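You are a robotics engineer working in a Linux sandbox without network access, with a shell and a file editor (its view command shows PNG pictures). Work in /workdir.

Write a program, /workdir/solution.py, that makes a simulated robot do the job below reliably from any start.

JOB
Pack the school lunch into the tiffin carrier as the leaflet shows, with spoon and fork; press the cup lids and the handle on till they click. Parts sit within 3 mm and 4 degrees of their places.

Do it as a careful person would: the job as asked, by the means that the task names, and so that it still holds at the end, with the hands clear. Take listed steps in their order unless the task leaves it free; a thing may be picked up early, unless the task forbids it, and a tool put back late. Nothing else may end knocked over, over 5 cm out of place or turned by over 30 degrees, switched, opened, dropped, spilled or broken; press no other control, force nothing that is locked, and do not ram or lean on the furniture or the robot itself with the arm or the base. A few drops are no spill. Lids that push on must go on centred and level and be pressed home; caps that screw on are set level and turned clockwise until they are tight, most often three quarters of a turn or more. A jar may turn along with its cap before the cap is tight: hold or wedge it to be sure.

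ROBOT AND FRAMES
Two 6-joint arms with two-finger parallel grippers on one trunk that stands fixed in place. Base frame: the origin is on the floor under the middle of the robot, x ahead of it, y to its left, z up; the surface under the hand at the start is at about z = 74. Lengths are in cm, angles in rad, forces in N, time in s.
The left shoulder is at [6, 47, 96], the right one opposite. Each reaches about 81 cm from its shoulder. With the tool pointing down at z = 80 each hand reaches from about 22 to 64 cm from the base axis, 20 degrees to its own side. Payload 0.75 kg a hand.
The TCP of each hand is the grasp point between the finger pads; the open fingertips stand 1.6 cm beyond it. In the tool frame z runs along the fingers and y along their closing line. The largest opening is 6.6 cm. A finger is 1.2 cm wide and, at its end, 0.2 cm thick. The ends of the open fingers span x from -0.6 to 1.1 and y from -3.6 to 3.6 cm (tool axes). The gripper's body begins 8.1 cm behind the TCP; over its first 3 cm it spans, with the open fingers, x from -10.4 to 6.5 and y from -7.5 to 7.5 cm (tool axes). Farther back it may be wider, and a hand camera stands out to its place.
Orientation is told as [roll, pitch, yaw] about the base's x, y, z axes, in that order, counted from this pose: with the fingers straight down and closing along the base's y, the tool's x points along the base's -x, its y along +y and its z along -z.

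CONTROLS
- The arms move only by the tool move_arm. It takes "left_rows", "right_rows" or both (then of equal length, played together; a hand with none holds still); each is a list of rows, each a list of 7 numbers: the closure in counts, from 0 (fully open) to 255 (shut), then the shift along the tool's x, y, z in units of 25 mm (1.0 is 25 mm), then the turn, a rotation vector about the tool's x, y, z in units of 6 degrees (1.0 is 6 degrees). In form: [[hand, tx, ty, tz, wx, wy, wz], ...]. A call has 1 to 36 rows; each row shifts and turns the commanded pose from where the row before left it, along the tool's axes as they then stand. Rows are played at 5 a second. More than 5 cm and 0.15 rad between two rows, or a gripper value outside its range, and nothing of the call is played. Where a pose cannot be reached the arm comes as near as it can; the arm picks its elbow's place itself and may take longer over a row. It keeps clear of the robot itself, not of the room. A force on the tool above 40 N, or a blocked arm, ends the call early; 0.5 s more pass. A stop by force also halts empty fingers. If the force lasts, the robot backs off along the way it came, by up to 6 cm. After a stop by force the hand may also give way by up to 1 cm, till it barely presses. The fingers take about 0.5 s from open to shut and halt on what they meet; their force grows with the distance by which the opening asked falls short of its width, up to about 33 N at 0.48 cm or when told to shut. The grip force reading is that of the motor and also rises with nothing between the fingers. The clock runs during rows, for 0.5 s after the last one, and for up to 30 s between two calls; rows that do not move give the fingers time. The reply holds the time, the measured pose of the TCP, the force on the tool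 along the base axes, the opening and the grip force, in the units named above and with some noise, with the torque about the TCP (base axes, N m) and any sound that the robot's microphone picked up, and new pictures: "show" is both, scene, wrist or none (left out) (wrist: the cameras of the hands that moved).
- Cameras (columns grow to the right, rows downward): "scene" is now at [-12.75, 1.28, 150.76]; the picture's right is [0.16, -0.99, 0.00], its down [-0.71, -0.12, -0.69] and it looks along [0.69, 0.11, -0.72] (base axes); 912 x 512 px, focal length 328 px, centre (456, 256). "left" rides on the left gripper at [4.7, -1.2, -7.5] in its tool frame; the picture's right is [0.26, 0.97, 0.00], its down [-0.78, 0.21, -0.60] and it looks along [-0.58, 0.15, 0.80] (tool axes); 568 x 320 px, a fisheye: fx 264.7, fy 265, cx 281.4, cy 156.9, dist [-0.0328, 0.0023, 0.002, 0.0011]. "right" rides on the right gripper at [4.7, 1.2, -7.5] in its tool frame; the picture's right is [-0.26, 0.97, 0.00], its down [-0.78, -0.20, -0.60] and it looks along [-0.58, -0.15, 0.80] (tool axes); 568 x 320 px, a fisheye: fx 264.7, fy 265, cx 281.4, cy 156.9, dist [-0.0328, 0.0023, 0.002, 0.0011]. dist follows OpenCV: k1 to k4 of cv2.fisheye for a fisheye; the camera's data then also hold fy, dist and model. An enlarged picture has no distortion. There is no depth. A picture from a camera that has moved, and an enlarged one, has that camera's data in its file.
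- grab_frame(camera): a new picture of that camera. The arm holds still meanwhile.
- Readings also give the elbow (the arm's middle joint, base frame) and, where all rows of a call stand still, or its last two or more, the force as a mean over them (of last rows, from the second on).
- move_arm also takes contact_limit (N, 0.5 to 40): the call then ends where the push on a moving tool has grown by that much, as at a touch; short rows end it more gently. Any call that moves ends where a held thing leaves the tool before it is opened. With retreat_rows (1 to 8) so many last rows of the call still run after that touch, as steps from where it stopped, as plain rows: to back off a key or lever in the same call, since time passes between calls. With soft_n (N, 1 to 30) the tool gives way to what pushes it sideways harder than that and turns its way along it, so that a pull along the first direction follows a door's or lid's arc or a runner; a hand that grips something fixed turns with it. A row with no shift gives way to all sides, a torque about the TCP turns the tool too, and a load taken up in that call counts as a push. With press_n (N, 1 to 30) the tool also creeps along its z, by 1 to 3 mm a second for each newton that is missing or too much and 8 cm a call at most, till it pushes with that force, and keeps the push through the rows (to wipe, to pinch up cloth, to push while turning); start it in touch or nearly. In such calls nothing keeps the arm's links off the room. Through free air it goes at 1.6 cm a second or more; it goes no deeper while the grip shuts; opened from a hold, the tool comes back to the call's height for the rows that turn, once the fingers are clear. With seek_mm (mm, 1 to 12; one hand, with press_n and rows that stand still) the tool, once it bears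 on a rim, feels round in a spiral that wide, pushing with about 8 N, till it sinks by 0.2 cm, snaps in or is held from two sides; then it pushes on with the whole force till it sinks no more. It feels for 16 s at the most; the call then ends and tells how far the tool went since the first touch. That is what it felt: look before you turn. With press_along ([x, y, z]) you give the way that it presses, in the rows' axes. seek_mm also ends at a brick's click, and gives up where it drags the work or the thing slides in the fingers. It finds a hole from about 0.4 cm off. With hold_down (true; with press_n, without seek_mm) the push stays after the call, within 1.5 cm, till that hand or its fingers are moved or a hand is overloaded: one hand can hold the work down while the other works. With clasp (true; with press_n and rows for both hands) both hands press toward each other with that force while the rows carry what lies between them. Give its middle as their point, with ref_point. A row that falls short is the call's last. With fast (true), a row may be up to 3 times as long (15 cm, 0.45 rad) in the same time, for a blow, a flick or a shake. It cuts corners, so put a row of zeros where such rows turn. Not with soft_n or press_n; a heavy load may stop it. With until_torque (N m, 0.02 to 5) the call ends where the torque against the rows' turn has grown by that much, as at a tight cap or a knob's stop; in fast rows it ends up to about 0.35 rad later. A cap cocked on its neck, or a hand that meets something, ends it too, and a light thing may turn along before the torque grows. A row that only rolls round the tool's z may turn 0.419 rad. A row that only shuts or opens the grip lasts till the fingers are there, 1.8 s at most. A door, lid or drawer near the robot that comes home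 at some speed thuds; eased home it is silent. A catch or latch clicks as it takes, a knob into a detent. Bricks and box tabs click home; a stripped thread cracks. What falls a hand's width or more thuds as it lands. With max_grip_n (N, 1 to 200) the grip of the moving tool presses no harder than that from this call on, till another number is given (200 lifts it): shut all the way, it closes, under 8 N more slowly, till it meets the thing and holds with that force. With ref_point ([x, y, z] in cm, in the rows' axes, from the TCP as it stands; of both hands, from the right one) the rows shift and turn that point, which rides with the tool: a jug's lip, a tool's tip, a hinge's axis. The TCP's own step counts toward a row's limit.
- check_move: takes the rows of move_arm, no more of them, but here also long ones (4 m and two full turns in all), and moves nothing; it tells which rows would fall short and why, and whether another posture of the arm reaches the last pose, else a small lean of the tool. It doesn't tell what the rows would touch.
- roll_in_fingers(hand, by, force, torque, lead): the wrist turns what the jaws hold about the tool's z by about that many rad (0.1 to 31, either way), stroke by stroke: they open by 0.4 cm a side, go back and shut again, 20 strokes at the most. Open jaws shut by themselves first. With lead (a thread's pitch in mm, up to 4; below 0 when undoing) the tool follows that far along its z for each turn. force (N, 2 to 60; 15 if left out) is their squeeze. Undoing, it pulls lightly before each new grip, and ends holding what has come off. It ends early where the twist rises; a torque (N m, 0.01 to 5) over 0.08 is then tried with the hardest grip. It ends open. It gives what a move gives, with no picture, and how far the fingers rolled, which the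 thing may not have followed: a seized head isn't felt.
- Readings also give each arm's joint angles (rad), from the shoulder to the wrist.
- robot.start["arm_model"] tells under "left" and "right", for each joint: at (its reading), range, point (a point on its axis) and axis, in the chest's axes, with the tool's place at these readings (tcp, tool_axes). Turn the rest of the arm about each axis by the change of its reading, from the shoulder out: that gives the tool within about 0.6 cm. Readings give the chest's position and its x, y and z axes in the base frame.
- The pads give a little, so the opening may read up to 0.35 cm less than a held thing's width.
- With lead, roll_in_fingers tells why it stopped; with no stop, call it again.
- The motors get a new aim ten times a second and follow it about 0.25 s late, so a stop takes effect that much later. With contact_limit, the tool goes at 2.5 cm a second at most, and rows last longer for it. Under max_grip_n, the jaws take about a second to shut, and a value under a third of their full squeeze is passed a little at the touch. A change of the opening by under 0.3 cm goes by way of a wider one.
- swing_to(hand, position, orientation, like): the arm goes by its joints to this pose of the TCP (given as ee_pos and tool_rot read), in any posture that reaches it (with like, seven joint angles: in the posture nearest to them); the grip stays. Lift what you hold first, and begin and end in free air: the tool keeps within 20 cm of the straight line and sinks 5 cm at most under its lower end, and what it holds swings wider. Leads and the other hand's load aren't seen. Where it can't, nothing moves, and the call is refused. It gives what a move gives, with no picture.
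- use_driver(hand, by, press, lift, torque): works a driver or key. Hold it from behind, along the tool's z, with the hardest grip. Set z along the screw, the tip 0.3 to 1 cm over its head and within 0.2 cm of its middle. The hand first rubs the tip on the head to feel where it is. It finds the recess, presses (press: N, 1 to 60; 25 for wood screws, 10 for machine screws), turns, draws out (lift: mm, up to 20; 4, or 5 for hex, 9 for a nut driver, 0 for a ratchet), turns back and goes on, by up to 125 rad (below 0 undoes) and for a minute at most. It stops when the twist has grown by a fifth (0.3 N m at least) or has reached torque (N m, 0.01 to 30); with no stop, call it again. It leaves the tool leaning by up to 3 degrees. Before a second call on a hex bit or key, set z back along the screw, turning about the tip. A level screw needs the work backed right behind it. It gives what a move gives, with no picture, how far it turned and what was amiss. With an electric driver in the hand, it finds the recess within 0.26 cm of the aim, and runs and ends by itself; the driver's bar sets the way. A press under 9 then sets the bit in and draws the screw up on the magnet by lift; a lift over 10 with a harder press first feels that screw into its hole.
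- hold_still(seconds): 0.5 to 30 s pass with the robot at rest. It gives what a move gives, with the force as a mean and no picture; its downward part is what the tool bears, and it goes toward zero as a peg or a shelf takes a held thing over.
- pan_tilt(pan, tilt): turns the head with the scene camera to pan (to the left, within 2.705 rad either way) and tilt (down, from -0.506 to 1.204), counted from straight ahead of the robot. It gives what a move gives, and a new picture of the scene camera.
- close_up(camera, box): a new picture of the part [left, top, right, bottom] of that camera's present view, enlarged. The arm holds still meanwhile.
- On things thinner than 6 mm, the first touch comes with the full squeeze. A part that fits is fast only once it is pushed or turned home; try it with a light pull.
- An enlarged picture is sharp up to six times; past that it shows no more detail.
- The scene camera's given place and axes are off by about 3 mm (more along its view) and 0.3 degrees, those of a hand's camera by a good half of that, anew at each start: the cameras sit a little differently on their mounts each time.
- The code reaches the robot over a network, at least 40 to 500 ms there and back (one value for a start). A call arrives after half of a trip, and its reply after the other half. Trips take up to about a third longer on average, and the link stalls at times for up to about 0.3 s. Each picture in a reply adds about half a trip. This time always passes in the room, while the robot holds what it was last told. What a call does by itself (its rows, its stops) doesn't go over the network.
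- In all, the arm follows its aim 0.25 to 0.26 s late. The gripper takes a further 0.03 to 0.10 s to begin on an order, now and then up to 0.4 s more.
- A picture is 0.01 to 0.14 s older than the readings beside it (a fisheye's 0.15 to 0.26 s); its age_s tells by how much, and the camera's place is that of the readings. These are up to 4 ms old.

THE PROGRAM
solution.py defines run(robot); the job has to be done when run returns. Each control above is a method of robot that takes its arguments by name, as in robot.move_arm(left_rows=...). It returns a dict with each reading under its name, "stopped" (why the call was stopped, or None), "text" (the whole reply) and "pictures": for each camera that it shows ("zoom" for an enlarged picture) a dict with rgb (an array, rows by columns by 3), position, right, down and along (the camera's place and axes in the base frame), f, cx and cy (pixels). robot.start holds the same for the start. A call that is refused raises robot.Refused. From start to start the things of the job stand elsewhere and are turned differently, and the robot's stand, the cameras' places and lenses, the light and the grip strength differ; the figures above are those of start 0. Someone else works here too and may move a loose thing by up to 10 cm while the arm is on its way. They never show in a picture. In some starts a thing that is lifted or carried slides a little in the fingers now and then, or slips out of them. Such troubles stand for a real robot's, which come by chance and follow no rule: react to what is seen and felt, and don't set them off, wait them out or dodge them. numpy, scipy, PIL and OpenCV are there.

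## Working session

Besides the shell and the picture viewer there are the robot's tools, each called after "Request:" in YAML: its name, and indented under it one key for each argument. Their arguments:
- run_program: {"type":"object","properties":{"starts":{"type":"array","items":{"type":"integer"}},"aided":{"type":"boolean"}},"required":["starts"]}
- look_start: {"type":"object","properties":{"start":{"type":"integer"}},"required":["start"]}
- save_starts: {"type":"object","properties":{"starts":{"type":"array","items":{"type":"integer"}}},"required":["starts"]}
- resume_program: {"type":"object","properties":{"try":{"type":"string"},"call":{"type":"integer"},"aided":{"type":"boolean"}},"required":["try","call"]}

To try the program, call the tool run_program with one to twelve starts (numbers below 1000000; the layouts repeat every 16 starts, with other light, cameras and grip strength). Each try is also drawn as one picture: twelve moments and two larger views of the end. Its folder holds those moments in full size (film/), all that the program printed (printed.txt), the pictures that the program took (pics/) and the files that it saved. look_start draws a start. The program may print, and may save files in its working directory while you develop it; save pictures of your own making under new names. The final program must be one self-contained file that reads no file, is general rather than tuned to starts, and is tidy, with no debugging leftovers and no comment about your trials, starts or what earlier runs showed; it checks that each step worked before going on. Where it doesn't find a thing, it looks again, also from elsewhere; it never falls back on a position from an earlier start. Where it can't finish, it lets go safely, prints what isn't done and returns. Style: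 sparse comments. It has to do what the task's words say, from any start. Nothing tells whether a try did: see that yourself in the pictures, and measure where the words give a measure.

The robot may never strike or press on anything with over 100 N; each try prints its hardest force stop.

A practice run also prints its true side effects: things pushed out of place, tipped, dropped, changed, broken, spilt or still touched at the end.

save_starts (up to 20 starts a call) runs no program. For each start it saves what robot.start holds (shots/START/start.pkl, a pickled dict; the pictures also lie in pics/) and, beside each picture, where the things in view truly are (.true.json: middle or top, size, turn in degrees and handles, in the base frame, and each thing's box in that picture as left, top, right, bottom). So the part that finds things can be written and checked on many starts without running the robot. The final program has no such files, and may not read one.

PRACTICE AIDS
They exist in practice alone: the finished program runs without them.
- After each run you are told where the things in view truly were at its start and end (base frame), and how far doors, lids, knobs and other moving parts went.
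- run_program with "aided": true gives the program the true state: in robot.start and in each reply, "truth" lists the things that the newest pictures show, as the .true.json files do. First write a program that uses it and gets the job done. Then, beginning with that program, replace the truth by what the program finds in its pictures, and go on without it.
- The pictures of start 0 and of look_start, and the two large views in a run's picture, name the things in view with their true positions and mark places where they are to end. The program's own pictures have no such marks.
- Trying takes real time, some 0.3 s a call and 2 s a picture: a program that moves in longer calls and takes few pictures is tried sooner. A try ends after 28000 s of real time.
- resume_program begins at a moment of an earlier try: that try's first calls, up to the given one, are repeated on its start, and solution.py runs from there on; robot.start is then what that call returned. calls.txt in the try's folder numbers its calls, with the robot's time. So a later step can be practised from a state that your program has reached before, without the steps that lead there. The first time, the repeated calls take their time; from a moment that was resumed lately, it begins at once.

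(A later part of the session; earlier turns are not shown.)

```bash
cd /workdir; cat src/a_geom.py src/b_shapes.py
```

```text
"""Packs the tiffin carrier as its leaflet shows. Lengths are in cm, angles in rad; poses are 4 x 4 matrices."""
import copy
import functools
import itertools
import re
from typing import NamedTuple

import cv2
import numpy as np
from numpy.linalg import inv
from scipy.ndimage import binary_erosion
from scipy.optimize import least_squares
from scipy.spatial import ConvexHull, cKDTree
from scipy.spatial.transform import Rotation

TABLE = 74.0
DOWN = np.diag([-1.0, 1.0, -1.0, 1.0])
UP = np.array([0.0, 0.0, 1.0])


class Trouble(Exception):
    """A step that did not work and may be tried again."""


class Slipped(Trouble):
    """A load that has left the fingers."""


class GiveUp(Exception):
    """A step that cannot be done."""


def shift(x=0.0, y=0.0, z=0.0):
    T = np.eye(4)
    T[:3, 3] = x, y, z
    return T


def turn(axis, angle):
    T = np.eye(4)
    i, j = (axis + 1) % 3, (axis + 2) % 3
    T[i, i] = T[j, j] = np.cos(angle)
    T[j, i] = np.sin(angle)
    T[i, j] = -T[j, i]
    return T


def twist(x):
    """The pose for a shift and a rotation vector."""
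    T = shift(*x[:3])
    T[:3, :3] = cv2.Rodrigues(np.array(x[3:6], float))[0]
    return T


def untwist(T):
    return np.r_[T[:3, 3], Rotation.from_matrix(T[:3, :3]).as_rotvec()]


def apply(T, points):
    return np.asarray(points, float) @ T[:3, :3].T + T[:3, 3]


def flat(x, y, z=TABLE, yaw=0.0):
    return shift(x, y, z) @ turn(2, yaw)


def yaw_of(T):
    return np.arctan2(T[1, 0], T[0, 0])


def lean_of(T):
    return np.arccos(np.clip(T[2, 2], -1, 1))


def level(T):
    return flat(*T[:3, 3], yaw_of(T))


def wrap(angle, period=2 * np.pi):
    return (angle + period / 2) % period - period / 2


def unit(v):
    return v / (np.linalg.norm(v, axis=-1, keepdims=True) + 1e-12)


def apart(A, B):
    return np.linalg.norm(A[:2, 3] - B[:2, 3])


def first(items):
    return items[0]


def between(A, B, step=1.0, angle=0.08):
    """Poses on the straight way from A (left out) to B."""
    x = untwist(inv(A) @ B)
    n = int(max(np.linalg.norm(x[:3]) / step, np.linalg.norm(x[3:]) / angle)) + 1
    return [A @ twist(x * i / n) for i in range(1, n)] + [B]


# ---------------------------------------------------------------- shapes

TIP = 1.6
FULL_GAP = 6.6
POST = 6.25
SHOULDER = 18.3
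POCKET = 7.6
CAP_SEAT = 2.2
DIVIDER = 3.0
TRAY = 10.8, 7.0
# How a thing's inside differs from its outside in Lab colour; zeros stand for any difference.
ANY, DARK = (0, 0, 0), (-1, 0, 0)
TEAL, BROWN, YELLOW = (0, -1.2, -0.6), (-0.2, 1.4, 0.2), (0, 0, 1)


def box(x0, x1, y0, y1, z0, z1):
    return np.array(list(itertools.product((x0, x1), (y0, y1), (z0, z1))), float)


def ring(r, z, n=16, wide=None):
    a = (np.arange(n) + 0.5) * 2 * np.pi / n
    return np.column_stack([r * np.cos(a), (wide or r) * np.sin(a), np.full(n, float(z))])


def segment(a, b, step):
    n = max(2, int(np.linalg.norm(np.subtract(b, a)) / step))
    return np.linspace(a, b, 2 * n + 1)[1::2]


class Solid:
    """Convex pieces, each given by its corners."""

    def __init__(self, pieces):
        faces = [np.unique(ConvexHull(piece).equations.round(4), axis=0) for piece in pieces]
        most = max(map(len, faces))
        self.planes = np.array([np.resize(f, (most, 4)) for f in faces], np.float32)
        self.corners = np.vstack(pieces)

    def heights(self, points):
        return self.planes[..., :3] @ np.asarray(points, np.float32).T + self.planes[..., 3:]

    def distance(self, points):
        return self.heights(points).max(1).min(0)

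    def hides(self, points, eye, grown):
        a, b = self.heights([eye]) - grown, self.heights(points) - grown
        cross = a / np.where(np.abs(a - b) < 1e-6, 1e-6, a - b)
        enter = np.where(a > 0, np.where(b < 0, cross, 2), 0).max(1)
        leave = np.where((a <= 0) & (b > 0), cross, 1).min(1)
        return (enter < leave).any(0)


class Shape:
    """A part: convex pieces, dots on its surface, and the edges and round skins that show in pictures."""

    def __init__(self, radius, height, turns, weight=0.3, floor=0.0):
        self.radius, self.height, self.turns, self.weight, self.floor = radius, height, turns, weight, floor
        self.pieces = []
        self.dots = np.zeros((0, 3))
        self.edges = np.zeros((0, 12))
        self.skins = np.zeros((0, 9))

    def fill(self, corners, dots):
        self.pieces.append(corners)
        self.dots = np.vstack([self.dots, dots])

    def edge(self, points, along, out, tone):
        self.edges = np.vstack([self.edges, np.hstack(np.broadcast_arrays(points, unit(along), out, tone))])

    def skin(self, points, normals, tone):
        self.skins = np.vstack([self.skins, np.hstack(np.broadcast_arrays(points, unit(normals), tone))])

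    def circle(self, r, z, tone=ANY, wide=None):
        points = ring(r, z, int(24 + 10 * r), wide)
        self.edge(points, np.roll(points, -1, 0) - np.roll(points, 1, 0), points * [1, 1, 0], tone)

    def line(self, *corners, step=0.4):
        for a, b in zip(corners, corners[1:]):
            self.edge(segment(a, b, step), np.subtract(b, a), UP, ANY)

    def oblong(self, x0, x1, y0, y1, z, step=0.25):
        self.line((x0, y0, z), (x1, y0, z), (x1, y1, z), (x0, y1, z), (x0, y0, z), step=step)

    def block(self, *bounds, marked=(), step=0.5):
        corners = box(*bounds)
        pairs = [(a, b) for a, b in itertools.combinations(corners, 2) if (a != b).sum() == 1]
        self.fill(corners, np.vstack([corners] + [segment(a, b, 0.6) for a, b in pairs]))
        for a, b in pairs:
            if np.argmax(a != b) in marked:
                self.line(a, b, step=step)

    def drum(self, r, z0, z1, tone=None, at=np.eye(4)):
        levels = np.linspace(z0, z1, int((z1 - z0) / 1.2) + 2)
        dots = [ring(r, z, int(8 + r * (18 if z == z1 else 7))) for z in levels] + [ring(r / 2, z1, 12)]
        self.fill(apply(at, np.vstack([ring(r, z0), ring(r, z1)])), apply(at, np.vstack(dots)))
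        if tone:
            points = np.vstack([ring(r, z, 90) for z in segment(z0 + 0.15, z1 - 0.15, 0.35)])
            self.skin(apply(at, points), points * [1, 1, 0] @ at[:3, :3].T, tone)

    def rod(self, r, half, bevel, tone, at):
        """A drum with bevelled ends."""
        self.drum(r, bevel - half, half - bevel, tone, at)
        self.pieces[-1] = np.vstack([self.pieces[-1], *(apply(at, ring(r - bevel, z)) for z in (-half, half))])
        for side, tilt in itertools.product((-1, 1), np.arange(0.04, np.pi / 2, 0.08)):
            rim = ring(r, side * (half - bevel), 40) if tilt < np.pi / 4 else ring(r - bevel, side * half, 40)
            self.skin(apply(at, rim), ring(np.cos(tilt), side * np.sin(tilt), 40) @ at[:3, :3].T, tone)

    def ball(self, size, z, tone):
        def sphere(n):
            height, angle = np.linspace(-1, 1, 2 * n + 1)[1::2], np.arange(n) * 2.39996
            across = np.sqrt(1 - height ** 2)
            return np.column_stack([across * np.cos(angle), across * np.sin(angle), height])
        self.fill(sphere(20) * size + UP * z, sphere(90) * size + UP * z)
        self.skin(sphere(1500) * size + UP * z, sphere(1500) / size, tone)

    def wall(self, r, z0, z1):
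        self.drum(r, z0, z1)
        self.pieces.pop()
        self.dots = self.dots[:-12]
        rim = ring(r, 0)
        for pair in zip(rim, np.roll(rim, 1, 0)):
            self.pieces.append(np.array([p * k + UP * z for p in pair for k in (0.972, 1) for z in (z0, z1)]))

    def take_in(self, other, pose):
        """Adds the pieces and edges of another part, which stands at this pose."""
        self.pieces = self.pieces + [apply(pose, piece) for piece in other.pieces]
        edges = other.edges
        self.edge(apply(pose, edges[:, :3]), edges[:, 3:6] @ pose[:3, :3].T, edges[:, 6:9] @ pose[:3, :3].T, edges[:, 9:])
        self.finish()

    def askew(self, yaw):
        """How far this yaw is from the nearest at which the part looks as it does unturned."""
        return wrap(yaw, 2 * np.pi / self.turns) if self.turns else 0.0

    def finish(self):
        self.solid = Solid(self.pieces)
        self.corners = self.solid.corners[ConvexHull(self.solid.corners).vertices]
        self.hull = Solid([self.corners])
        return self


def tin_shape(turns, floor):
    tin = Shape(5.85, 5.6, turns, 1.3 * floor, floor)
    tin.wall(5.85, 0.6, 5.6)
    tin.drum(5.6, 0, floor)
    tin.circle(5.85, 5.6)
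    tin.circle(5.7, 5.6)
    tin.circle(5.85, 0.6)
    return tin


def cup_shape():
    cup = Shape(2.2, 3.1, 0)
    cup.wall(2.2, 0, 3.1)
    cup.drum(2.1, 0, 2.6)
    cup.circle(2.2, 3.1)
    cup.circle(2.08, 3.1)
    return cup


def cap_shape(z):
    cap = Shape(2.5, z + 1.3, 0)
    cap.drum(2.5, z, z + 1.3, TEAL)
    cap.circle(2.5, z, TEAL)
    cap.circle(2.48, z + 1.25, TEAL)
    return cap


def cutlery_shape():
    piece = Shape(1.4, 13.0, 2)
    piece.block(-0.125, 0.125, -0.55, 0.55, 0, 8.8, marked=(2,), step=0.3)
    return piece


def make_shapes():
    frame = Shape(8.2, 19.7, 2, 1.0)
    frame.wall(5.85, 0, 0.9)
    frame.circle(5.85, 0.9)
    frame.circle(5.55, 0.9)
    for side in (-1, 1):
        u, p = side * POST, side * POCKET
        frame.block(u - 0.15, u + 0.15, -0.9, 0.9, 0, SHOULDER, marked=(2,), step=0.8)
        frame.block(u - 0.15, u + 0.15, -0.475, 0.475, SHOULDER, 19.7, marked=(2,), step=0.25)
        for face, (y0, y1, z) in itertools.product((u - 0.15, u + 0.15), ((-0.9, -0.5, SHOULDER), (0.5, 0.9, SHOULDER), (-0.45, 0.45, 19.7))):
            frame.line((face, y0, z), (face, y1, z), step=0.12)
        frame.block(p - 0.55, p + 0.55, -0.95, 0.95, 8.3, 13.5, marked=(2,), step=0.6)
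        frame.oblong(p - 0.55, p + 0.55, -0.95, 0.95, 13.5)
        frame.oblong(p - 0.25, p + 0.25, -0.69, 0.69, 13.5)

    divided = tin_shape(4, 0.8)
    divided.block(-5.6, 5.6, -0.06, 0.06, 0.8, DIVIDER)
    divided.block(-0.06, 0.06, -5.6, 5.6, 0.8, DIVIDER)
    for side in (-0.06, 0.06):
        divided.line((-5.5, side, DIVIDER), (5.5, side, DIVIDER))
        divided.line((side, -5.5, DIVIDER), (side, 5.5, DIVIDER))
    crest = segment((-5.6, 0, DIVIDER), (5.6, 0, DIVIDER), 0.12)
    divided.dots = np.vstack([divided.dots, crest, crest[:, [1, 0, 2]]])

    lid = Shape(5.85, 2.8, 0, 0.8)
    lid.drum(5.85, 0, 0.9)
    lid.drum(3.0, 0.9, 1.3)
    lid.drum(1.3, 1.3, 2.8)
    lid.circle(5.85, 0.6)
    lid.circle(5.84, 0.9)
    lid.circle(1.28, 2.8)

    egg = Shape(2.55, 1.9, 2)
    egg.fill(np.vstack([ring(2.55, 1.9, 12, 2.05), ring(1.3, 0.2, 12, 1.05)]),
             np.vstack([ring(2.55, 1.9, 50, 2.05), ring(2.1, 0.9, 20, 1.7), ring(1.2, 1.9, 8)]))
    egg.circle(2.55, 1.9, wide=2.05)
    egg.circle(1.27, 1.92, YELLOW)

    fritter = Shape(1.75, 2.9, 0)
    fritter.ball(np.array([1.7, 1.7, 1.44]), 1.45, BROWN)

    closed = cap_shape(CAP_SEAT)
    closed.drum(2.2, 0, CAP_SEAT)

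    handle = Shape(7.0, 4.8, 2)
    handle.block(-6.9, 6.9, -1.3, 1.3, 0, 0.48)
    handle.oblong(-6.9, 6.9, -1.3, 1.3, 0.48, step=0.35)
    handle.rod(0.79, 3.2, 0.19, DARK, shift(z=4.03) @ turn(1, np.pi / 2))
    for side in (-1, 1):
        handle.oblong(side * POST - 0.275, side * POST + 0.275, -0.64, 0.64, 0.48, step=0.15)
        handle.block(side * 4.4 - 0.25, side * 4.4 + 0.25, -0.25, 0.25, 0.4, 4.1)

    spoon = cutlery_shape()
    spoon.ball(np.array([0.25, 1.4, 2.1]), 10.9, ANY)
    spoon.skins = spoon.skins[np.abs(spoon.skins[:, 3]) < 0.95]

    fork = cutlery_shape()
    fork.block(-0.125, 0.125, -1.1, 1.1, 9.6, 13.0, marked=(2,), step=0.3)

    stand = Shape(6.0, 3.6, 2)
    stand.block(-2.5, 2.5, -5.5, 5.5, 0, 3.6, marked=(0, 1))

    tray = Shape(12.0, 0.9, 2)
    for side in (-1, 1):
        tray.block(-9.8, 9.8, side * 6.7 - 0.25, side * 6.7 + 0.25, 0, 0.8)
        tray.block(side * 10.5 - 0.25, side * 10.5 + 0.25, -6.0, 6.0, 0, 0.8)
        tray.line((-8.5, side * 6.97, 0.7), (8.5, side * 6.97, 0.7))
        tray.line((side * 10.8, -4.8, 0.7), (side * 10.8, 4.8, 0.7))

    shapes = {"frame": frame, "noodle tin": tin_shape(0, 2.8), "plain tin": tin_shape(0, 0.8), "divided tin": divided,
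              "lid": lid, "egg": egg, "fritter": fritter, "stew cup": cup_shape(), "sauce cup": cup_shape(),
              "cup lid": cap_shape(0), "closed cup": closed, "handle": handle, "spoon": spoon, "fork": fork, "stand": stand, "tray": tray}
    return {kind: shape.finish() for kind, shape in shapes.items()}


SHAPES = make_shapes()


@functools.lru_cache(None)
def hand_solid(sign, gap, pieces=None):
    """The two fingers, then the gripper's body, cameras and wrist, in the tool frame."""
    finger = np.vstack([box(-0.35, 0.9, 0, 0.2, TIP, TIP), box(-2.5, 2.55, 0.35, 2.7, -3.7, -3.7),
                        box(-3.0, 3.0, 0.45, 2.8, -5.1, -5.1), box(-2.2, 2.2, 0.45, 2.8, -7.4, -7.4)]) + [0, gap / 2, 0]
    depth_camera = np.vstack([box(-11.2, -7.0, -2.4, 2.4, -9.4, -9.4), box(-11.3, -5.8, -2.4, 2.4, -11.5, -11.5),
                              box(-10.5, -5.8, -2.4, 2.4, -13.4, -13.4)])
    rail = np.vstack([box(-2.2, 2.2, -7.5, 7.5, -10.2, -7.4), box(-3.7, 3.2, -2.5, 2.5, -10.2, -7.9)])
    return Solid([finger, finger * [1, -1, 1], rail,
                  box(3.0, 6.5, sign * 1.2 - 1, sign * 1.2 + 1, -9.3, -7.0), depth_camera,
                  box(-7.0, 2.0, -2.3, 2.3, -13.6, -10.0), box(-3.0, 3.0, -2.8, 2.8, -22.0, -13.6)][:pieces])


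UPPER_ARM = Solid([box(-9.5, 4.5, -5, 5, -31, 4.5)])
FOREARM = Solid([box(-4, 4, -4, 4, -31, 3), box(-4, 4, -6, 6, -33, -19)])
LIMB_DOTS = np.vstack([ring(4.5, z, 8) for z in range(-30, 3, 3)])


class Thing:
    def __init__(self, kind, pose):
        self.kind, self.pose = kind, pose
        self.shape = SHAPES[kind]
        self.packed = self.lost = self.clicked = False
        self.score = 1.0

    def dots(self):
        return apply(self.pose, self.shape.dots)

    def middle(self):
        return self.pose[:3, 3] + self.pose[:3, 2] * self.shape.height / 2

    def lies(self):
        return lean_of(self.pose) > 1
```

```bash
cd /workdir; cat src/c_arm.py src/d_vision.py
```

```text
# ---------------------------------------------------------------- arms

DEAD_BAND = np.array([4.0, 12.5, 6.5, 1.5, 1.5, 5.0]) * 1e-3
GIVE = np.array([6.0, 2.05, 2.3, 10.0, 9.3, 10.0]) * 1e-5
STICK = np.array([1.3, 2.0, 3.0, 1.0, 1.0, 1.5]) * 1e-3


class Link:
    """The robot, with its newest readings, and whether something has clicked."""

    def __init__(self, robot):
        self.robot = robot
        self.now = robot.start
        self.clicked = False

    def call(self, name, **arguments):
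        try:
            reply = getattr(self.robot, name)(**arguments)
        except self.robot.Refused as why:
            raise Trouble(f"{name} was refused: {why}")
        if "left_ee_pos" in reply:
            self.now = reply
        self.clicked |= bool(re.search("click|snap", str(reply.get("heard"))))
        return reply


class Arm:
    # The likely size of an arm's errors: joint zeros, base shift and tilt, camera shift and turn.
    spread = np.r_[0.04, 0.02, 0.02, 0.07, 0.07, 0.07, 1.2, 1.2, 0.6, 0.004, 0.004, 1e-5, [0.17] * 3, [0.003] * 3]
    likely = 0

    def __init__(self, link, side):
        self.link, self.side = link, side
        self.sign = 1 if side == "right" else -1
        model = link.now["arm_model"][side]
        points = np.array(model["point"])
        self.shoulder = points[1] + link.now["chest position"]
        self.upper = np.linalg.norm(points[3] - points[1])
        self.fore = np.linalg.norm(points[5] - points[3])
        self.hand = np.linalg.norm(model["tcp"] - points[5])
        reach = points[3] - points[1]
        self.crook = np.arccos(reach[2] / self.upper) - model["at"][1]
        self.limits = np.delete(model["range"], 2, 0)
        self.mount = inv(self.read_pose()) @ camera_pose(link.now["pictures"][side])
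        self.errors = np.zeros(len(self.spread))
        self.nudge = np.eye(4)
        self.gain = None
        self.aim = self.read_pose()
        self.aim_known = False
        self.slack = np.zeros(6)
        self.bias = np.array([0, -0.0025, 0.001, 0, 0, 0])
        self.band = DEAD_BAND.copy()
        self.goal = self.read_joints()
        self.closure = 0
        self.load = None
        self.grip = None
        self.hold = None
        self.way_out = []
        self.push = 0.0
        self.push_point = (0, 0, TIP)

    def reading(self, name):
        return self.link.now[f"{self.side}_{name}"]

    @property
    def gap(self):
        return self.reading("finger_gap")

    def read_pose(self):
        T = shift(*self.reading("ee_pos"))
        T[:3, :3] = Rotation.from_euler("xyz", self.reading("tool_rot")).as_matrix()
        return T @ DOWN

    def read_joints(self):
        q = np.delete(self.reading("joint angles"), 2)
        fine = self.solve(self.read_pose())
        return fine if fine is not None and np.abs(fine - q).max() < 0.02 else q

    def chain(self, q):
        """Elbow, wrist and tool frames for these joint angles."""
        s = self.sign
        elbow = shift(*self.shoulder) @ turn(2, s * q[0]) @ turn(1, q[1] + self.crook) @ shift(z=self.upper)
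        wrist = elbow @ turn(1, q[2] - self.crook) @ shift(z=self.fore) @ turn(2, s * q[3])
        return elbow, wrist, wrist @ turn(1, q[4]) @ turn(2, s * q[5]) @ shift(z=self.hand)

    def solve(self, T):
        w = T[:3, 3] - T[:3, 2] * self.hand - self.shoulder
        cos = (w @ w - self.upper ** 2 - self.fore ** 2) / (2 * self.upper * self.fore)
        if abs(cos) >= 1:
            return None
        bend, waist = np.arccos(cos), np.arctan2(w[1], w[0])
        rise = np.arctan2(np.hypot(w[0], w[1]), w[2]) - np.arctan2(self.fore * np.sin(bend), self.upper + self.fore * cos)
        M = (turn(2, waist) @ turn(1, rise + bend)).T @ T
        return np.array([self.sign * waist, rise - self.crook, bend + self.crook, self.sign * np.arctan2(M[1, 2], M[0, 2]),
                         np.arccos(np.clip(M[2, 2], -1, 1)), self.sign * np.arctan2(M[2, 1], -M[2, 0])])

    def base(self, errors):
        return self.nudge @ shift(*self.shoulder) @ twist(errors[6:12]) @ shift(*-self.shoulder)

    def pose(self, q=None, errors=None):
        """Where the tool truly is."""
        q = self.read_joints() if q is None else q
        errors = self.errors if errors is None else errors
        return self.base(errors) @ self.chain(q + errors[:6])[2]

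    def eye(self, errors=None):
        return self.mount @ twist((self.errors if errors is None else errors)[12:])

    def camera(self, q, errors):
        return self.pose(q, errors) @ self.eye(errors)

    def solid(self, gap=None, pieces=None):
        return hand_solid(self.sign, round(self.gap if gap is None else gap, 1), pieces)

    def body(self):
        """The solids that make up the arm, and their poses."""
        q = self.read_joints()
        elbow, wrist, _ = (self.base(self.errors) @ T for T in self.chain(q + self.errors[:6]))
        return [(UPPER_ARM, elbow), (FOREARM, wrist), (self.solid(), self.pose(q))]

    def joints(self, T, bend=0.3):
        """Joint readings that put the tool truly at T; None if that is out of easy reach."""
        q = self.solve(inv(self.base(self.errors)) @ T)
        return q - self.errors[:6] if q is not None and self.easy(q - self.errors[:6], bend) else None

    def easy(self, q, bend=0.3):
        """Whether the elbow has at least this bend, and the other joints keep from their limits to match."""
        inside = (np.abs(q - self.limits.mean(1)) < np.ptp(self.limits, axis=1) / 2 - bend / 4).all()
        return inside and q[2] - self.crook > bend and 0.7 * bend < q[4] < 2.2 - bend / 2 and abs(q[3]) < 2.2 - bend

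    def carrying(self, pose):
        """The tool's pose that has the load at this pose; at the end of the arm's reach the load leans a little."""
        pivot, axis = shift(*pose[:3, 3]), unit(np.cross(pose[:3, 3] - self.shoulder, UP))
        for lean in np.arange(0, 0.12, 0.01):
            T = pivot @ twist(np.r_[0, 0, 0, lean * axis]) @ inv(pivot) @ pose @ inv(self.grip)
            if self.joints(T) is not None:
                return T
        raise Trouble(f"the {self.load.kind} can't be brought to where it should go")

    def levers(self, q, point=(0, 0, 0)):
        """How each joint moves and turns a point of the tool (6 x 6), and the arm's frames."""
        elbow, wrist, tool = frames = self.chain(q)
        pitch = wrist[:3, 1]
        axes = np.array([UP * self.sign, elbow[:3, 1], elbow[:3, 1], wrist[:3, 2] * self.sign, pitch, tool[:3, 2] * self.sign])
        arms = apply(tool, point) - [self.shoulder, self.shoulder, elbow[:3, 3], *[wrist[:3, 3]] * 3]
        return np.vstack([np.cross(axes, arms).T, axes.T]), frames

    def sag(self, q):
        """How far the joints give way under the arm's weight, its load and the push that it is to give."""
        moves, (elbow, wrist, _) = self.levers(q, (-0.7, 0, -10))
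        upper, fore = np.hypot(*(elbow[:2, 3] - self.shoulder[:2])), np.hypot(*(wrist[:2, 3] - elbow[:2, 3]))
        torque = -9.8 * moves[2] + [0, 12.7 * upper * np.sign(q[1] + self.crook) + 4.8 * fore, 4.8 * fore, 0, 0, 0]
        if self.load:
            torque -= self.load.shape.weight * self.levers(q, self.grip[:3, 3])[0][2]
        if self.push:
            torque += self.push * self.levers(q, self.push_point)[0][2]
        return GIVE * torque

    def send(self, poses, rest=1, **options):
        aims = [self.aim]
        for T in poses:
            aims += between(aims[-1], T, 4.8, 0.145)
        aims += aims[-1:] * rest
        for i in range(0, len(aims) - 1, 36):
            part = aims[i:i + 37]
            steps = [untwist(inv(A) @ B) / np.repeat([2.5, np.radians(6)], 3) for A, B in zip(part, part[1:])]
            reply = self.link.call("move_arm", **{f"{self.side}_rows": [[self.closure, *map(float, x)] for x in steps]}, **options)
            self.aim = part[-1]
            why = reply["stopped"] or "out of reach" in reply["text"] and "out of reach"
            if why:
                self.forget_aim()
                raise (Slipped if re.search("slip|left the|leaves", why) else Trouble)(f"the {self.side} arm was stopped: {why}")

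    def forget_aim(self):
        self.goal = self.read_joints()
        self.slack[:] = 0
        self.aim = self.chain(self.goal - self.sag(self.goal))[2]
        self.aim_known = False

    def command(self, q):
        """The pose to ask for so that the joints come to rest at q, in spite of sag and friction."""
        self.slack = np.clip(self.slack + (q - self.goal) / 0.001, -1, 1)
        self.goal = q
        return self.chain(q - self.sag(q) + self.bias + self.slack * self.band)[2]

    def learn(self, driven):
        """Updates sag and friction from where the joints that were driven through free air came to rest."""
        short = np.clip(self.goal - self.read_joints(), -0.008, 0.008) * driven * (np.abs(self.slack) > 0.9)
        self.bias += short * [0.1, 0.4, 0.3, 0.03, 0.05, 0.03]
        self.band = np.clip(self.band + short * self.slack * [0.15, 0.15, 0.15, 0.03, 0.03, 0.05], DEAD_BAND / 2, DEAD_BAND * 2)

    def follow(self, path, speed=3.0, free=True):
        """Plays a path of joint angles, at about `speed` cm a row, with an easy start and end."""
        self.goal = self.read_joints()
        path = np.array([self.goal, *path])
        tools = [self.chain(q)[2] for q in path]
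        steps = np.array([untwist(inv(A) @ B) for A, B in zip(tools, tools[1:])])
        cost = np.max([np.linalg.norm(steps[:, :3], axis=1) / speed,
                       np.linalg.norm(steps[:, 3:], axis=1) / np.minimum(0.11, 0.05 * speed),
                       np.abs(np.diff(path, axis=0)).max(1) / 0.15], axis=0)
        along = np.r_[0, np.cumsum(cost + 1e-6)]
        n = int(along[-1] + (1.5 if along[-1] > 1 else 0)) + 1
        pace = np.minimum(np.minimum(np.arange(n), np.arange(n)[::-1]) * 0.45 + 0.4, 1)
        marks = np.cumsum(pace) / pace.sum() * along[-1]
        knots = np.column_stack([np.interp(marks, along, column) for column in path.T])
        self.send([self.command(q) for q in knots], rest=2)
        if free:
            if np.linalg.norm(self.miss(self.pose(path[-1]))[:3]) > 1.4:
                self.goal, self.aim_known = self.read_joints(), False
                raise Trouble(f"the {self.side} arm is held up by something")
            self.learn(np.abs(path[-1] - path[0]) > 0.004)

    def move(self, T, speed=1.5, free=True):
        path = [self.joints(P, 0.08) for P in between(self.pose(), T)]
        if any(q is None for q in path) or np.abs(np.diff([self.read_joints(), *path], axis=0)).max() > 0.6:
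            raise Trouble("a straight move is out of reach")
        self.follow(path, speed, free)

    def miss(self, T, point=(0, 0, 0)):
        now = self.pose()
        return np.r_[apply(T, point) - apply(now, point), untwist(T @ inv(now))[3:]]

    def settle(self, T, point=(0, 0, 0), close=0.09, height=0.15, lean=0.02, yaw=0.02, tries=6):
        """Corrects by the readings till the tool's `point` is where T has it; joints that stick are moved only at need."""
        room = np.array([close, close, height, lean, lean, yaw])
        for attempt in range(tries + 1):
            miss = self.miss(T, point) / room
            if max(np.hypot(*miss[:2]), *np.abs(miss[2:])) < 1:
                return True
            if attempt == tries:
                return False
            q = self.read_joints()
            moves = self.levers(q + self.errors[:6], point)[0] / room[:, None]
            choices = []
            for used in itertools.product((False, True), repeat=6):
                part = moves * used
                step = np.linalg.solve(part.T @ part + np.eye(6), part.T @ miss)
                cost = np.sum((miss - part @ step) ** 2) + np.sum((part * STICK) ** 2)
                choices.append((cost + (0 if any(used) else 1e9), used, step))
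            _, used, step = min(choices, key=lambda choice: choice[0])
            self.slack, self.goal = np.where(used, np.sign(step), self.slack / 2), q + step
            self.send([self.command(self.goal)])
            self.learn(used)

    def anchor(self):
        """In free air: gives the arm a known aim again."""
        if not self.aim_known:
            self.swing(self.goal)

    def swing(self, q):
        self.goal = q
        self.slack[:] = 0
        self.aim = self.chain(q - self.sag(q))[2]
        rpy = Rotation.from_matrix((self.aim @ DOWN)[:3, :3]).as_euler("xyz")
        self.link.call("swing_to", hand=self.side, position=self.aim[:3, 3].tolist(), orientation=rpy.tolist(),
                       like=np.insert(q, 2, 0).tolist())
        self.aim_known = True

    def open(self, gap=FULL_GAP):
        self.closure = int(np.clip(round(255 * (1 - gap / FULL_GAP)), 0, 255))
        self.send([], rest=2)

    def shut(self, force):
        self.closure = 255
        self.send([], rest=4, max_grip_n=force)


def camera_pose(picture):
    u, _, v = np.linalg.svd(np.column_stack([picture[k] for k in ("right", "down", "along")]))
    T = shift(*picture["position"])
    T[:3, :3] = u @ v
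    return T


# ---------------------------------------------------------------- vision

TABLE_COLOUR = np.array([165, 152, 128]) / 255
BEARINGS = 8


class Camera:
    """A camera with the shift and turn by which its given place is off."""

    likely = 0

    def __init__(self, spread, gain=None):
        self.spread, self.gain = np.array(spread), gain
        self.errors = np.zeros(6)

    def camera(self, given, errors):
        return given @ twist(errors)


def straightened(picture, f=280.0, size=(840, 480)):
    """A fisheye picture as a pinhole camera would take it."""
    lens = np.array([[picture["f"], 0, picture["cx"]], [0, picture["fy"], picture["cy"]], [0, 0, 1]])
    pinhole = np.array([[f, 0, size[0] / 2], [0, f, size[1] / 2], [0, 0, 1]])
    x, y = cv2.fisheye.initUndistortRectifyMap(lens, np.array(picture["dist"], float), np.eye(3), pinhole, size, cv2.CV_32F)
    rgb = cv2.remap(picture["rgb"], x, y, cv2.INTER_CUBIC, borderMode=cv2.BORDER_REPLICATE)
    filled = (y > 2) & (y < len(picture["rgb"]) - 3)
    return {**picture, "rgb": rgb, "filled": filled, "f": f, "cx": size[0] / 2 + 0.5, "cy": size[1] / 2 + 0.5}


class View:
    """A picture, the camera that took it, and the solids, placed from that camera, that may hide things in it."""

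    def __init__(self, picture, owner, state, blockers=()):
        self.owner, self.state, self.blockers = owner, state, list(blockers)
        self.f, self.centre = picture["f"], np.array([picture["cx"], picture["cy"]]) - 0.5
        self.size = np.array(picture["rgb"].shape[1::-1])
        self.filled = np.pad(picture.get("filled", np.ones(self.size[::-1], bool))[4:-4, 4:-4], 4)
        self.update()
        rgb = picture["rgb"].astype(np.float32) / 255
        if owner.gain is None:
            owner.gain = (TABLE_COLOUR / self.table_colour(rgb)).astype(np.float32)
        rgb = cv2.GaussianBlur(rgb * owner.gain, (0, 0), 0.7)
        self.hsv = cv2.cvtColor(rgb, cv2.COLOR_RGB2HSV)
        self.lab = cv2.cvtColor(np.clip(rgb * 0.85, 0, 1), cv2.COLOR_RGB2Lab)

    def update(self):
        self.pose = self.owner.camera(self.state, self.owner.errors)
        self.eye = self.pose[:3, 3]

    def table_colour(self, rgb):
        grid = np.stack(np.meshgrid(np.arange(30, 66.0), np.arange(-15, 58.0), TABLE), -1).reshape(-1, 3)
        grid = grid[self.sees(grid)]
        return np.median(self.pick(rgb, self.project(grid)), axis=0)

    def depth(self, points):
        return (points - self.eye) @ self.pose[:3, 2]

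    def project(self, points):
        local = (points - self.eye) @ self.pose[:3, :3]
        return self.centre + self.f * local[..., :2] / np.maximum(local[..., 2:], 0.1)

    def onto(self, pixels, z):
        rays = np.column_stack([(np.atleast_2d(pixels) - self.centre) / self.f, np.ones(len(np.atleast_2d(pixels)))])
        rays = rays @ self.pose[:3, :3].T
        return self.eye + rays * ((z - self.eye[2]) / np.minimum(rays[:, 2:], -1e-3))

    def pick(self, image, pixels):
        at = np.clip(np.rint(pixels).astype(int), 0, self.size - 1)
        return image[at[..., 1], at[..., 0]]

    def sees(self, points, things=(), own=None):
        seen = (self.depth(points) > 2) & self.pick(self.filled, self.project(points))
        solids = [(solid, self.pose @ pose, 0.1) for solid, pose in self.blockers]
        for thing in things:
            rays, to = unit(points - self.eye), thing.middle() - self.eye
            if (np.linalg.norm(np.cross(rays, to), axis=1) < np.hypot(thing.shape.radius, thing.shape.height / 2)).any():
                solids.append((thing.shape.solid, thing.pose, -0.04 if thing is own or thing.packed else 0.05))
        for solid, pose, grown in solids:
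            if seen.any():
                back = inv(pose)
                seen[seen] = ~solid.hides(apply(back, points[seen]), apply(back, self.eye), grown)
        return seen

    def outline(self, thing, things=()):
        """The edges of a thing that should show: point, direction, outward side and tone, in its own frame."""
        shape = thing.shape
        rays = unit(shape.skins[:, :3] - apply(inv(thing.pose), self.eye))
        rim = np.abs((rays * shape.skins[:, 3:6]).sum(1)) < 0.04
        skin = shape.skins[rim]
        marks = np.vstack([shape.edges, np.hstack([skin[:, :3], unit(np.cross(skin[:, 3:6], rays[rim])), skin[:, 3:]])])
        return marks[self.sees(apply(thing.pose, marks[:, :3]), {thing, *things}, thing)]

    def normals(self, pose, marks):
        points = apply(pose, marks[:, :3])
        pixels = self.project(points)
        along = unit(self.project(points + 0.01 * marks[:, 3:6] @ pose[:3, :3].T) - pixels)
        across = along[:, ::-1] * [1, -1]
        out = self.project(points + 0.01 * marks[:, 6:9] @ pose[:3, :3].T) - pixels
        return points, pixels, across * np.where((across * out).sum(1, keepdims=True) < 0, -1, 1)

    def peaks(self, pixels, across, tones, reach):
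        """Edges that cross the normal through each pixel: their offsets and strengths (0 to 1)."""
        offsets = np.arange(-reach - 1.5, reach + 1.6, 0.5)
        track = pixels[:, None] + across[:, None] * offsets[:, None]
        aside = across[:, None, ::-1] * [1, -1]
        rows = [cv2.remap(self.lab, (track + k * aside).astype(np.float32), None, cv2.INTER_LINEAR,
                          borderMode=cv2.BORDER_REPLICATE) for k in (-1.5, 0, 1.5)]
        mean = sum(rows) / 3
        slope = (mean[:, :-4] - mean[:, 4:]) / 2
        power = np.where(tones.any(1)[:, None], (slope * tones[:, None]).sum(2), np.linalg.norm(slope, axis=2))
        a, b, c = power[:, :-2], power[:, 1:-1], power[:, 2:]
        skew = np.linalg.norm(rows[0] - rows[2], axis=2)[:, 3:-3] / 3
        clear = np.maximum(b - skew - 0.3, 0) * (b > a) * (b >= c)
        return offsets[3:-3] + np.clip(0.25 * (a - c) / np.minimum(a - 2 * b + c, -1e-6), -0.5, 0.5), clear / (clear + 1.5)

    @functools.lru_cache(16)
    def edge_maps(self, slack):
        """For each bearing of an edge's normal, how much more edge there is near a pixel than round about (per cent)."""
        dx, dy = (cv2.Sobel(self.lab, cv2.CV_32F, i, 1 - i) / 8 for i in (1, 0))
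        xx, xy, yy = (cv2.GaussianBlur((a * b).sum(2), (0, 0), 1.2) for a, b in ((dx, dx), (dx, dy), (dy, dy)))
        maps = []
        for angle in np.arange(BEARINGS, dtype=np.float32) * np.float32(np.pi / BEARINGS):
            across = np.cos(angle) ** 2 * xx + np.sin(2 * angle) * xy + np.sin(angle) ** 2 * yy
            clear = np.maximum(np.sqrt(np.abs(across)) - 1.6 * np.sqrt(np.abs(xx + yy - across)) - 0.1, 0)
            near = cv2.dilate(clear / (clear + 1), cv2.getStructuringElement(cv2.MORPH_ELLIPSE, (slack | 1,) * 2))
            near = cv2.GaussianBlur(near, (0, 0), slack / 2)
            maps.append(np.rint(100 * (near - 0.6 * cv2.blur(near, (6 * slack + 9,) * 2)) * self.filled).astype(np.int8))
        return np.dstack(maps)

    def match(self, pixels, across, slack):
        """The mean edge value for each set of pixels."""
        bearing = np.rint(np.arctan2(across[:, 1], across[:, 0]) / np.pi * BEARINGS).astype(int) % BEARINGS
        x, y = np.moveaxis(np.clip(np.rint(pixels).astype(int), 0, self.size - 1), -1, 0)
        return self.edge_maps(int(np.clip(round(slack), 1, 12)))[y, x, bearing].mean(-1) / 100

    def colour(self, name):
        hue, strength, value = self.hsv.transpose(2, 0, 1)
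        low, high, pale, deep, dim, bright = COLOURS[name]
        return ((hue - low) % 360 <= high - low) & (strength >= pale) & (strength <= deep) & (value >= dim) & (value <= bright)


# Ranges of hue, saturation and value, with the table's colour made the same in all pictures.
COLOURS = {"fritter": (5, 33, 0.52, 1, 0.15, 0.9), "yolk": (38, 62, 0.45, 1, 0.6, 9), "sauce": (340, 371, 0.4, 1, 0.25, 9),
           "teal": (150, 205, 0.25, 1, 0.15, 9), "black": (0, 360, 0, 0.45, 0, 0.36), "wood": (15, 37, 0.36, 0.75, 0.25, 9),
           "stew": (38, 75, 0.12, 0.45, 0.9, 9), "noodle": (25, 60, 0.5, 1, 0.2, 9), "white": (0, 360, 0, 0.16, 0.68, 9),
           "steel": (0, 360, 0, 0.155, 0.3, 9), "bright": (0, 360, 0, 1, 0.72, 9), "table": (27, 51, 0.16, 0.36, 0.25, 0.9)}


class Loose:
    """Things that move as one in a fit, by a shift and turn about `pivot` that lies within about `spread` of `likely`."""

    def __init__(self, things, spread, pivot=None, riders=(), likely=0):
        self.things, self.spread, self.likely = things, np.maximum(spread, 1e-5), likely
        self.pivot = things[0].pose if pivot is None else pivot
        self.homes = {thing: thing.pose for thing in (*things, *riders)}
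        self.errors = np.zeros(6)
        self.support, self.count, self.doubt = 0.0, 0, self.spread

    def update(self):
        moved = self.pivot @ twist(self.errors) @ inv(self.pivot)
        for thing, home in self.homes.items():
            thing.pose = moved @ home

    def undo(self):
        self.errors = np.zeros(6)
        self.update()

    def shows(self):
        """Whether enough of it was in view to judge by."""
        return self.count >= (120 if self.things[0].kind == "frame" else 25)


def adjust(views, groups, others=(), cameras=(), reach=0.3):
    """Moves the groups, and the cameras named, till the things' edges lie on those in the pictures."""
    unknowns = [*groups, *cameras]
    ends = np.cumsum([0] + [len(unknown.spread) for unknown in unknowns])
    slots = {unknown: slice(a, b) for unknown, a, b in zip(unknowns, ends, ends[1:])}
    spread = np.concatenate([unknown.spread for unknown in unknowns])
    everything = {*others, *(thing for group in groups for thing in group.things)}
    widths = [*np.geomspace(max(reach, 0.05), 0.04, 3 + int(reach * 12)), 0.03, 0.03]
    for round_, width in enumerate(widths):
        if round_ in (0, len(widths) - 3):
            sights = [(view, group, thing, view.outline(thing, everything))
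                      for view in views for group in groups for thing in group.things]
        levers = {view: camera_levers(view) for view in views if view.owner in cameras}
        normal = np.diag(spread ** -2.0)
        pull = np.concatenate([unknown.likely - unknown.errors for unknown in unknowns]) / spread ** 2
        tally = {group: np.zeros(2) for group in groups}
        for view, group, thing, marks in sights:
            if len(marks) < 4:
                continue
            points, pixels, across = view.normals(thing.pose, marks)
            depth = np.maximum(view.depth(points), 1)
            scale = view.f / depth
            blur = np.clip(width * scale, 0.8, 14)
            offsets, strength = view.peaks(pixels, across, marks[:, 9:], np.ceil(2.5 * blur.max()))
            weights = strength * np.exp(-0.5 * (offsets / blur[:, None]) ** 2)
            total = weights.sum(1)
            target = (weights * offsets).sum(1) / (total + 1e-9)
            trust = total / (total + 0.25) / (0.3 + (0.025 * scale) ** 2 + 0.1 * blur ** 2) / 3
            tally[group] += (((strength > 0.2) & (np.abs(offsets) < np.maximum(1.1, 0.06 * scale)[:, None])).any(1).sum(), len(marks))
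            # From afar, a thing's size in the picture is too unsure a sign of its distance.
            spots = pixels if depth.min() < 60 else pixels.mean(0)
            slope = np.column_stack([across * scale[:, None], -((spots - view.centre) * across).sum(1) / depth])
            slope = slope @ view.pose[:3, :3].T
            rows = np.zeros((len(marks), len(spread)))
            about = group.pivot @ shift(*group.errors[:3])
            rows[:, slots[group]] = np.hstack([slope @ about[:3, :3], np.cross(points - about[:3, 3], slope) @ about[:3, :3]])
            if view in levers:
                rows[:, slots[view.owner]] = -np.hstack([slope, np.cross(points - view.eye, slope)]) @ levers[view]
            normal += rows.T @ (rows * trust[:, None])
            pull += rows.T @ (target * trust)
        step = np.linalg.solve(normal, pull)
        for unknown in unknowns:
            unknown.errors = unknown.errors + step[slots[unknown]]
        for item in [*groups, *views]:
            item.update()
    doubt = np.sqrt(np.diag(np.linalg.inv(normal)))
    for group in groups:
        group.count, group.doubt = tally[group][1], doubt[slots[group]]
        group.support = tally[group][0] / max(group.count, 1)


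def camera_levers(view):
    """How each unknown of a camera shifts and turns it."""
    errors = view.owner.errors
    nudged = [view.owner.camera(view.state, errors + 1e-4 * unit_step) for unit_step in np.eye(len(errors))]
    turns = [T[:3, :3] @ view.pose[:3, :3].T for T in nudged]
    return np.array([[*(T[:3, 3] - view.eye), R[2, 1], R[0, 2], R[1, 0]] for T, R in zip(nudged, turns)]).T / 1e-4


def scan(views, thing, reach, step, yaws=(0,), others=()):
    """Slides and turns a thing to where its edges fit the pictures best; gives how well they do."""
    steps = np.arange(-round(reach / step), round(reach / step) + 1) * step
    moves = np.stack(np.meshgrid(steps, steps, 0), -1).reshape(-1, 3)
    home, best, middle = thing.pose, (-1, thing.pose), shift(*thing.middle())
    for yaw in yaws:
        thing.pose = middle @ turn(2, yaw) @ inv(middle) @ home
        scores, count = np.zeros(len(moves)), 0
        for view in views:
            marks = view.outline(thing, others)
            if len(marks) >= 10:
                points, _, across = view.normals(thing.pose, marks[::len(marks) // 110 + 1])
                slack = 1.2 * step * view.f / view.depth(home[:3, 3])
                scores += view.match(view.project(points + moves[:, None]), across, slack) * len(marks)
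                count += len(marks)
        if count and scores.max() / (count + 10) > best[0]:
            best = scores.max() / (count + 10), shift(*moves[scores.argmax()]) @ thing.pose
    thing.pose = best[1]
    return best[0]


def aim_roughly(view, things, reach):
    """Points of the things, and where the picture shows them if its camera is turned by up to `reach`."""
    marks = [view.normals(thing.pose, view.outline(thing, things)) for thing in things]
    points, across = (np.vstack([mark[i] for mark in marks]) for i in (0, 2))
    points, across = points[::len(points) // 300 + 1], across[::len(points) // 300 + 1]
    local, best = apply(inv(view.pose), points), np.zeros(3)
    for span in (reach, reach / 5):
        steps = np.linspace(-span, span, 21)
        turns = best + np.stack(np.meshgrid(steps, steps, steps[2::4] * 0.8), -1).reshape(-1, 3)
        rays = local @ Rotation.from_rotvec(turns).as_matrix()
        pixels = view.centre + view.f * rays[..., :2] / rays[..., 2:]
        scores = view.match(pixels, across, max(3, span * view.f / 6))
        best = turns[scores.argmax()]
    return points[::10], pixels[scores.argmax()][::10]


def calibrate_roughly(arm, views, things):
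    for reach in (0.16, 0.06):
        matches = [aim_roughly(view, things, reach) for view in views]

        def misfit(errors):
            arm.errors = errors * arm.spread
            misses = []
            for view, (points, pixels) in zip(views, matches):
                view.update()
                miss = (view.project(points) - pixels).ravel() / 4
                misses.append(miss / (1 + np.mean(miss ** 2)) ** 0.4)
            return np.concatenate([errors, *misses])
        misfit(least_squares(misfit, arm.errors / arm.spread, max_nfev=30).x)
```

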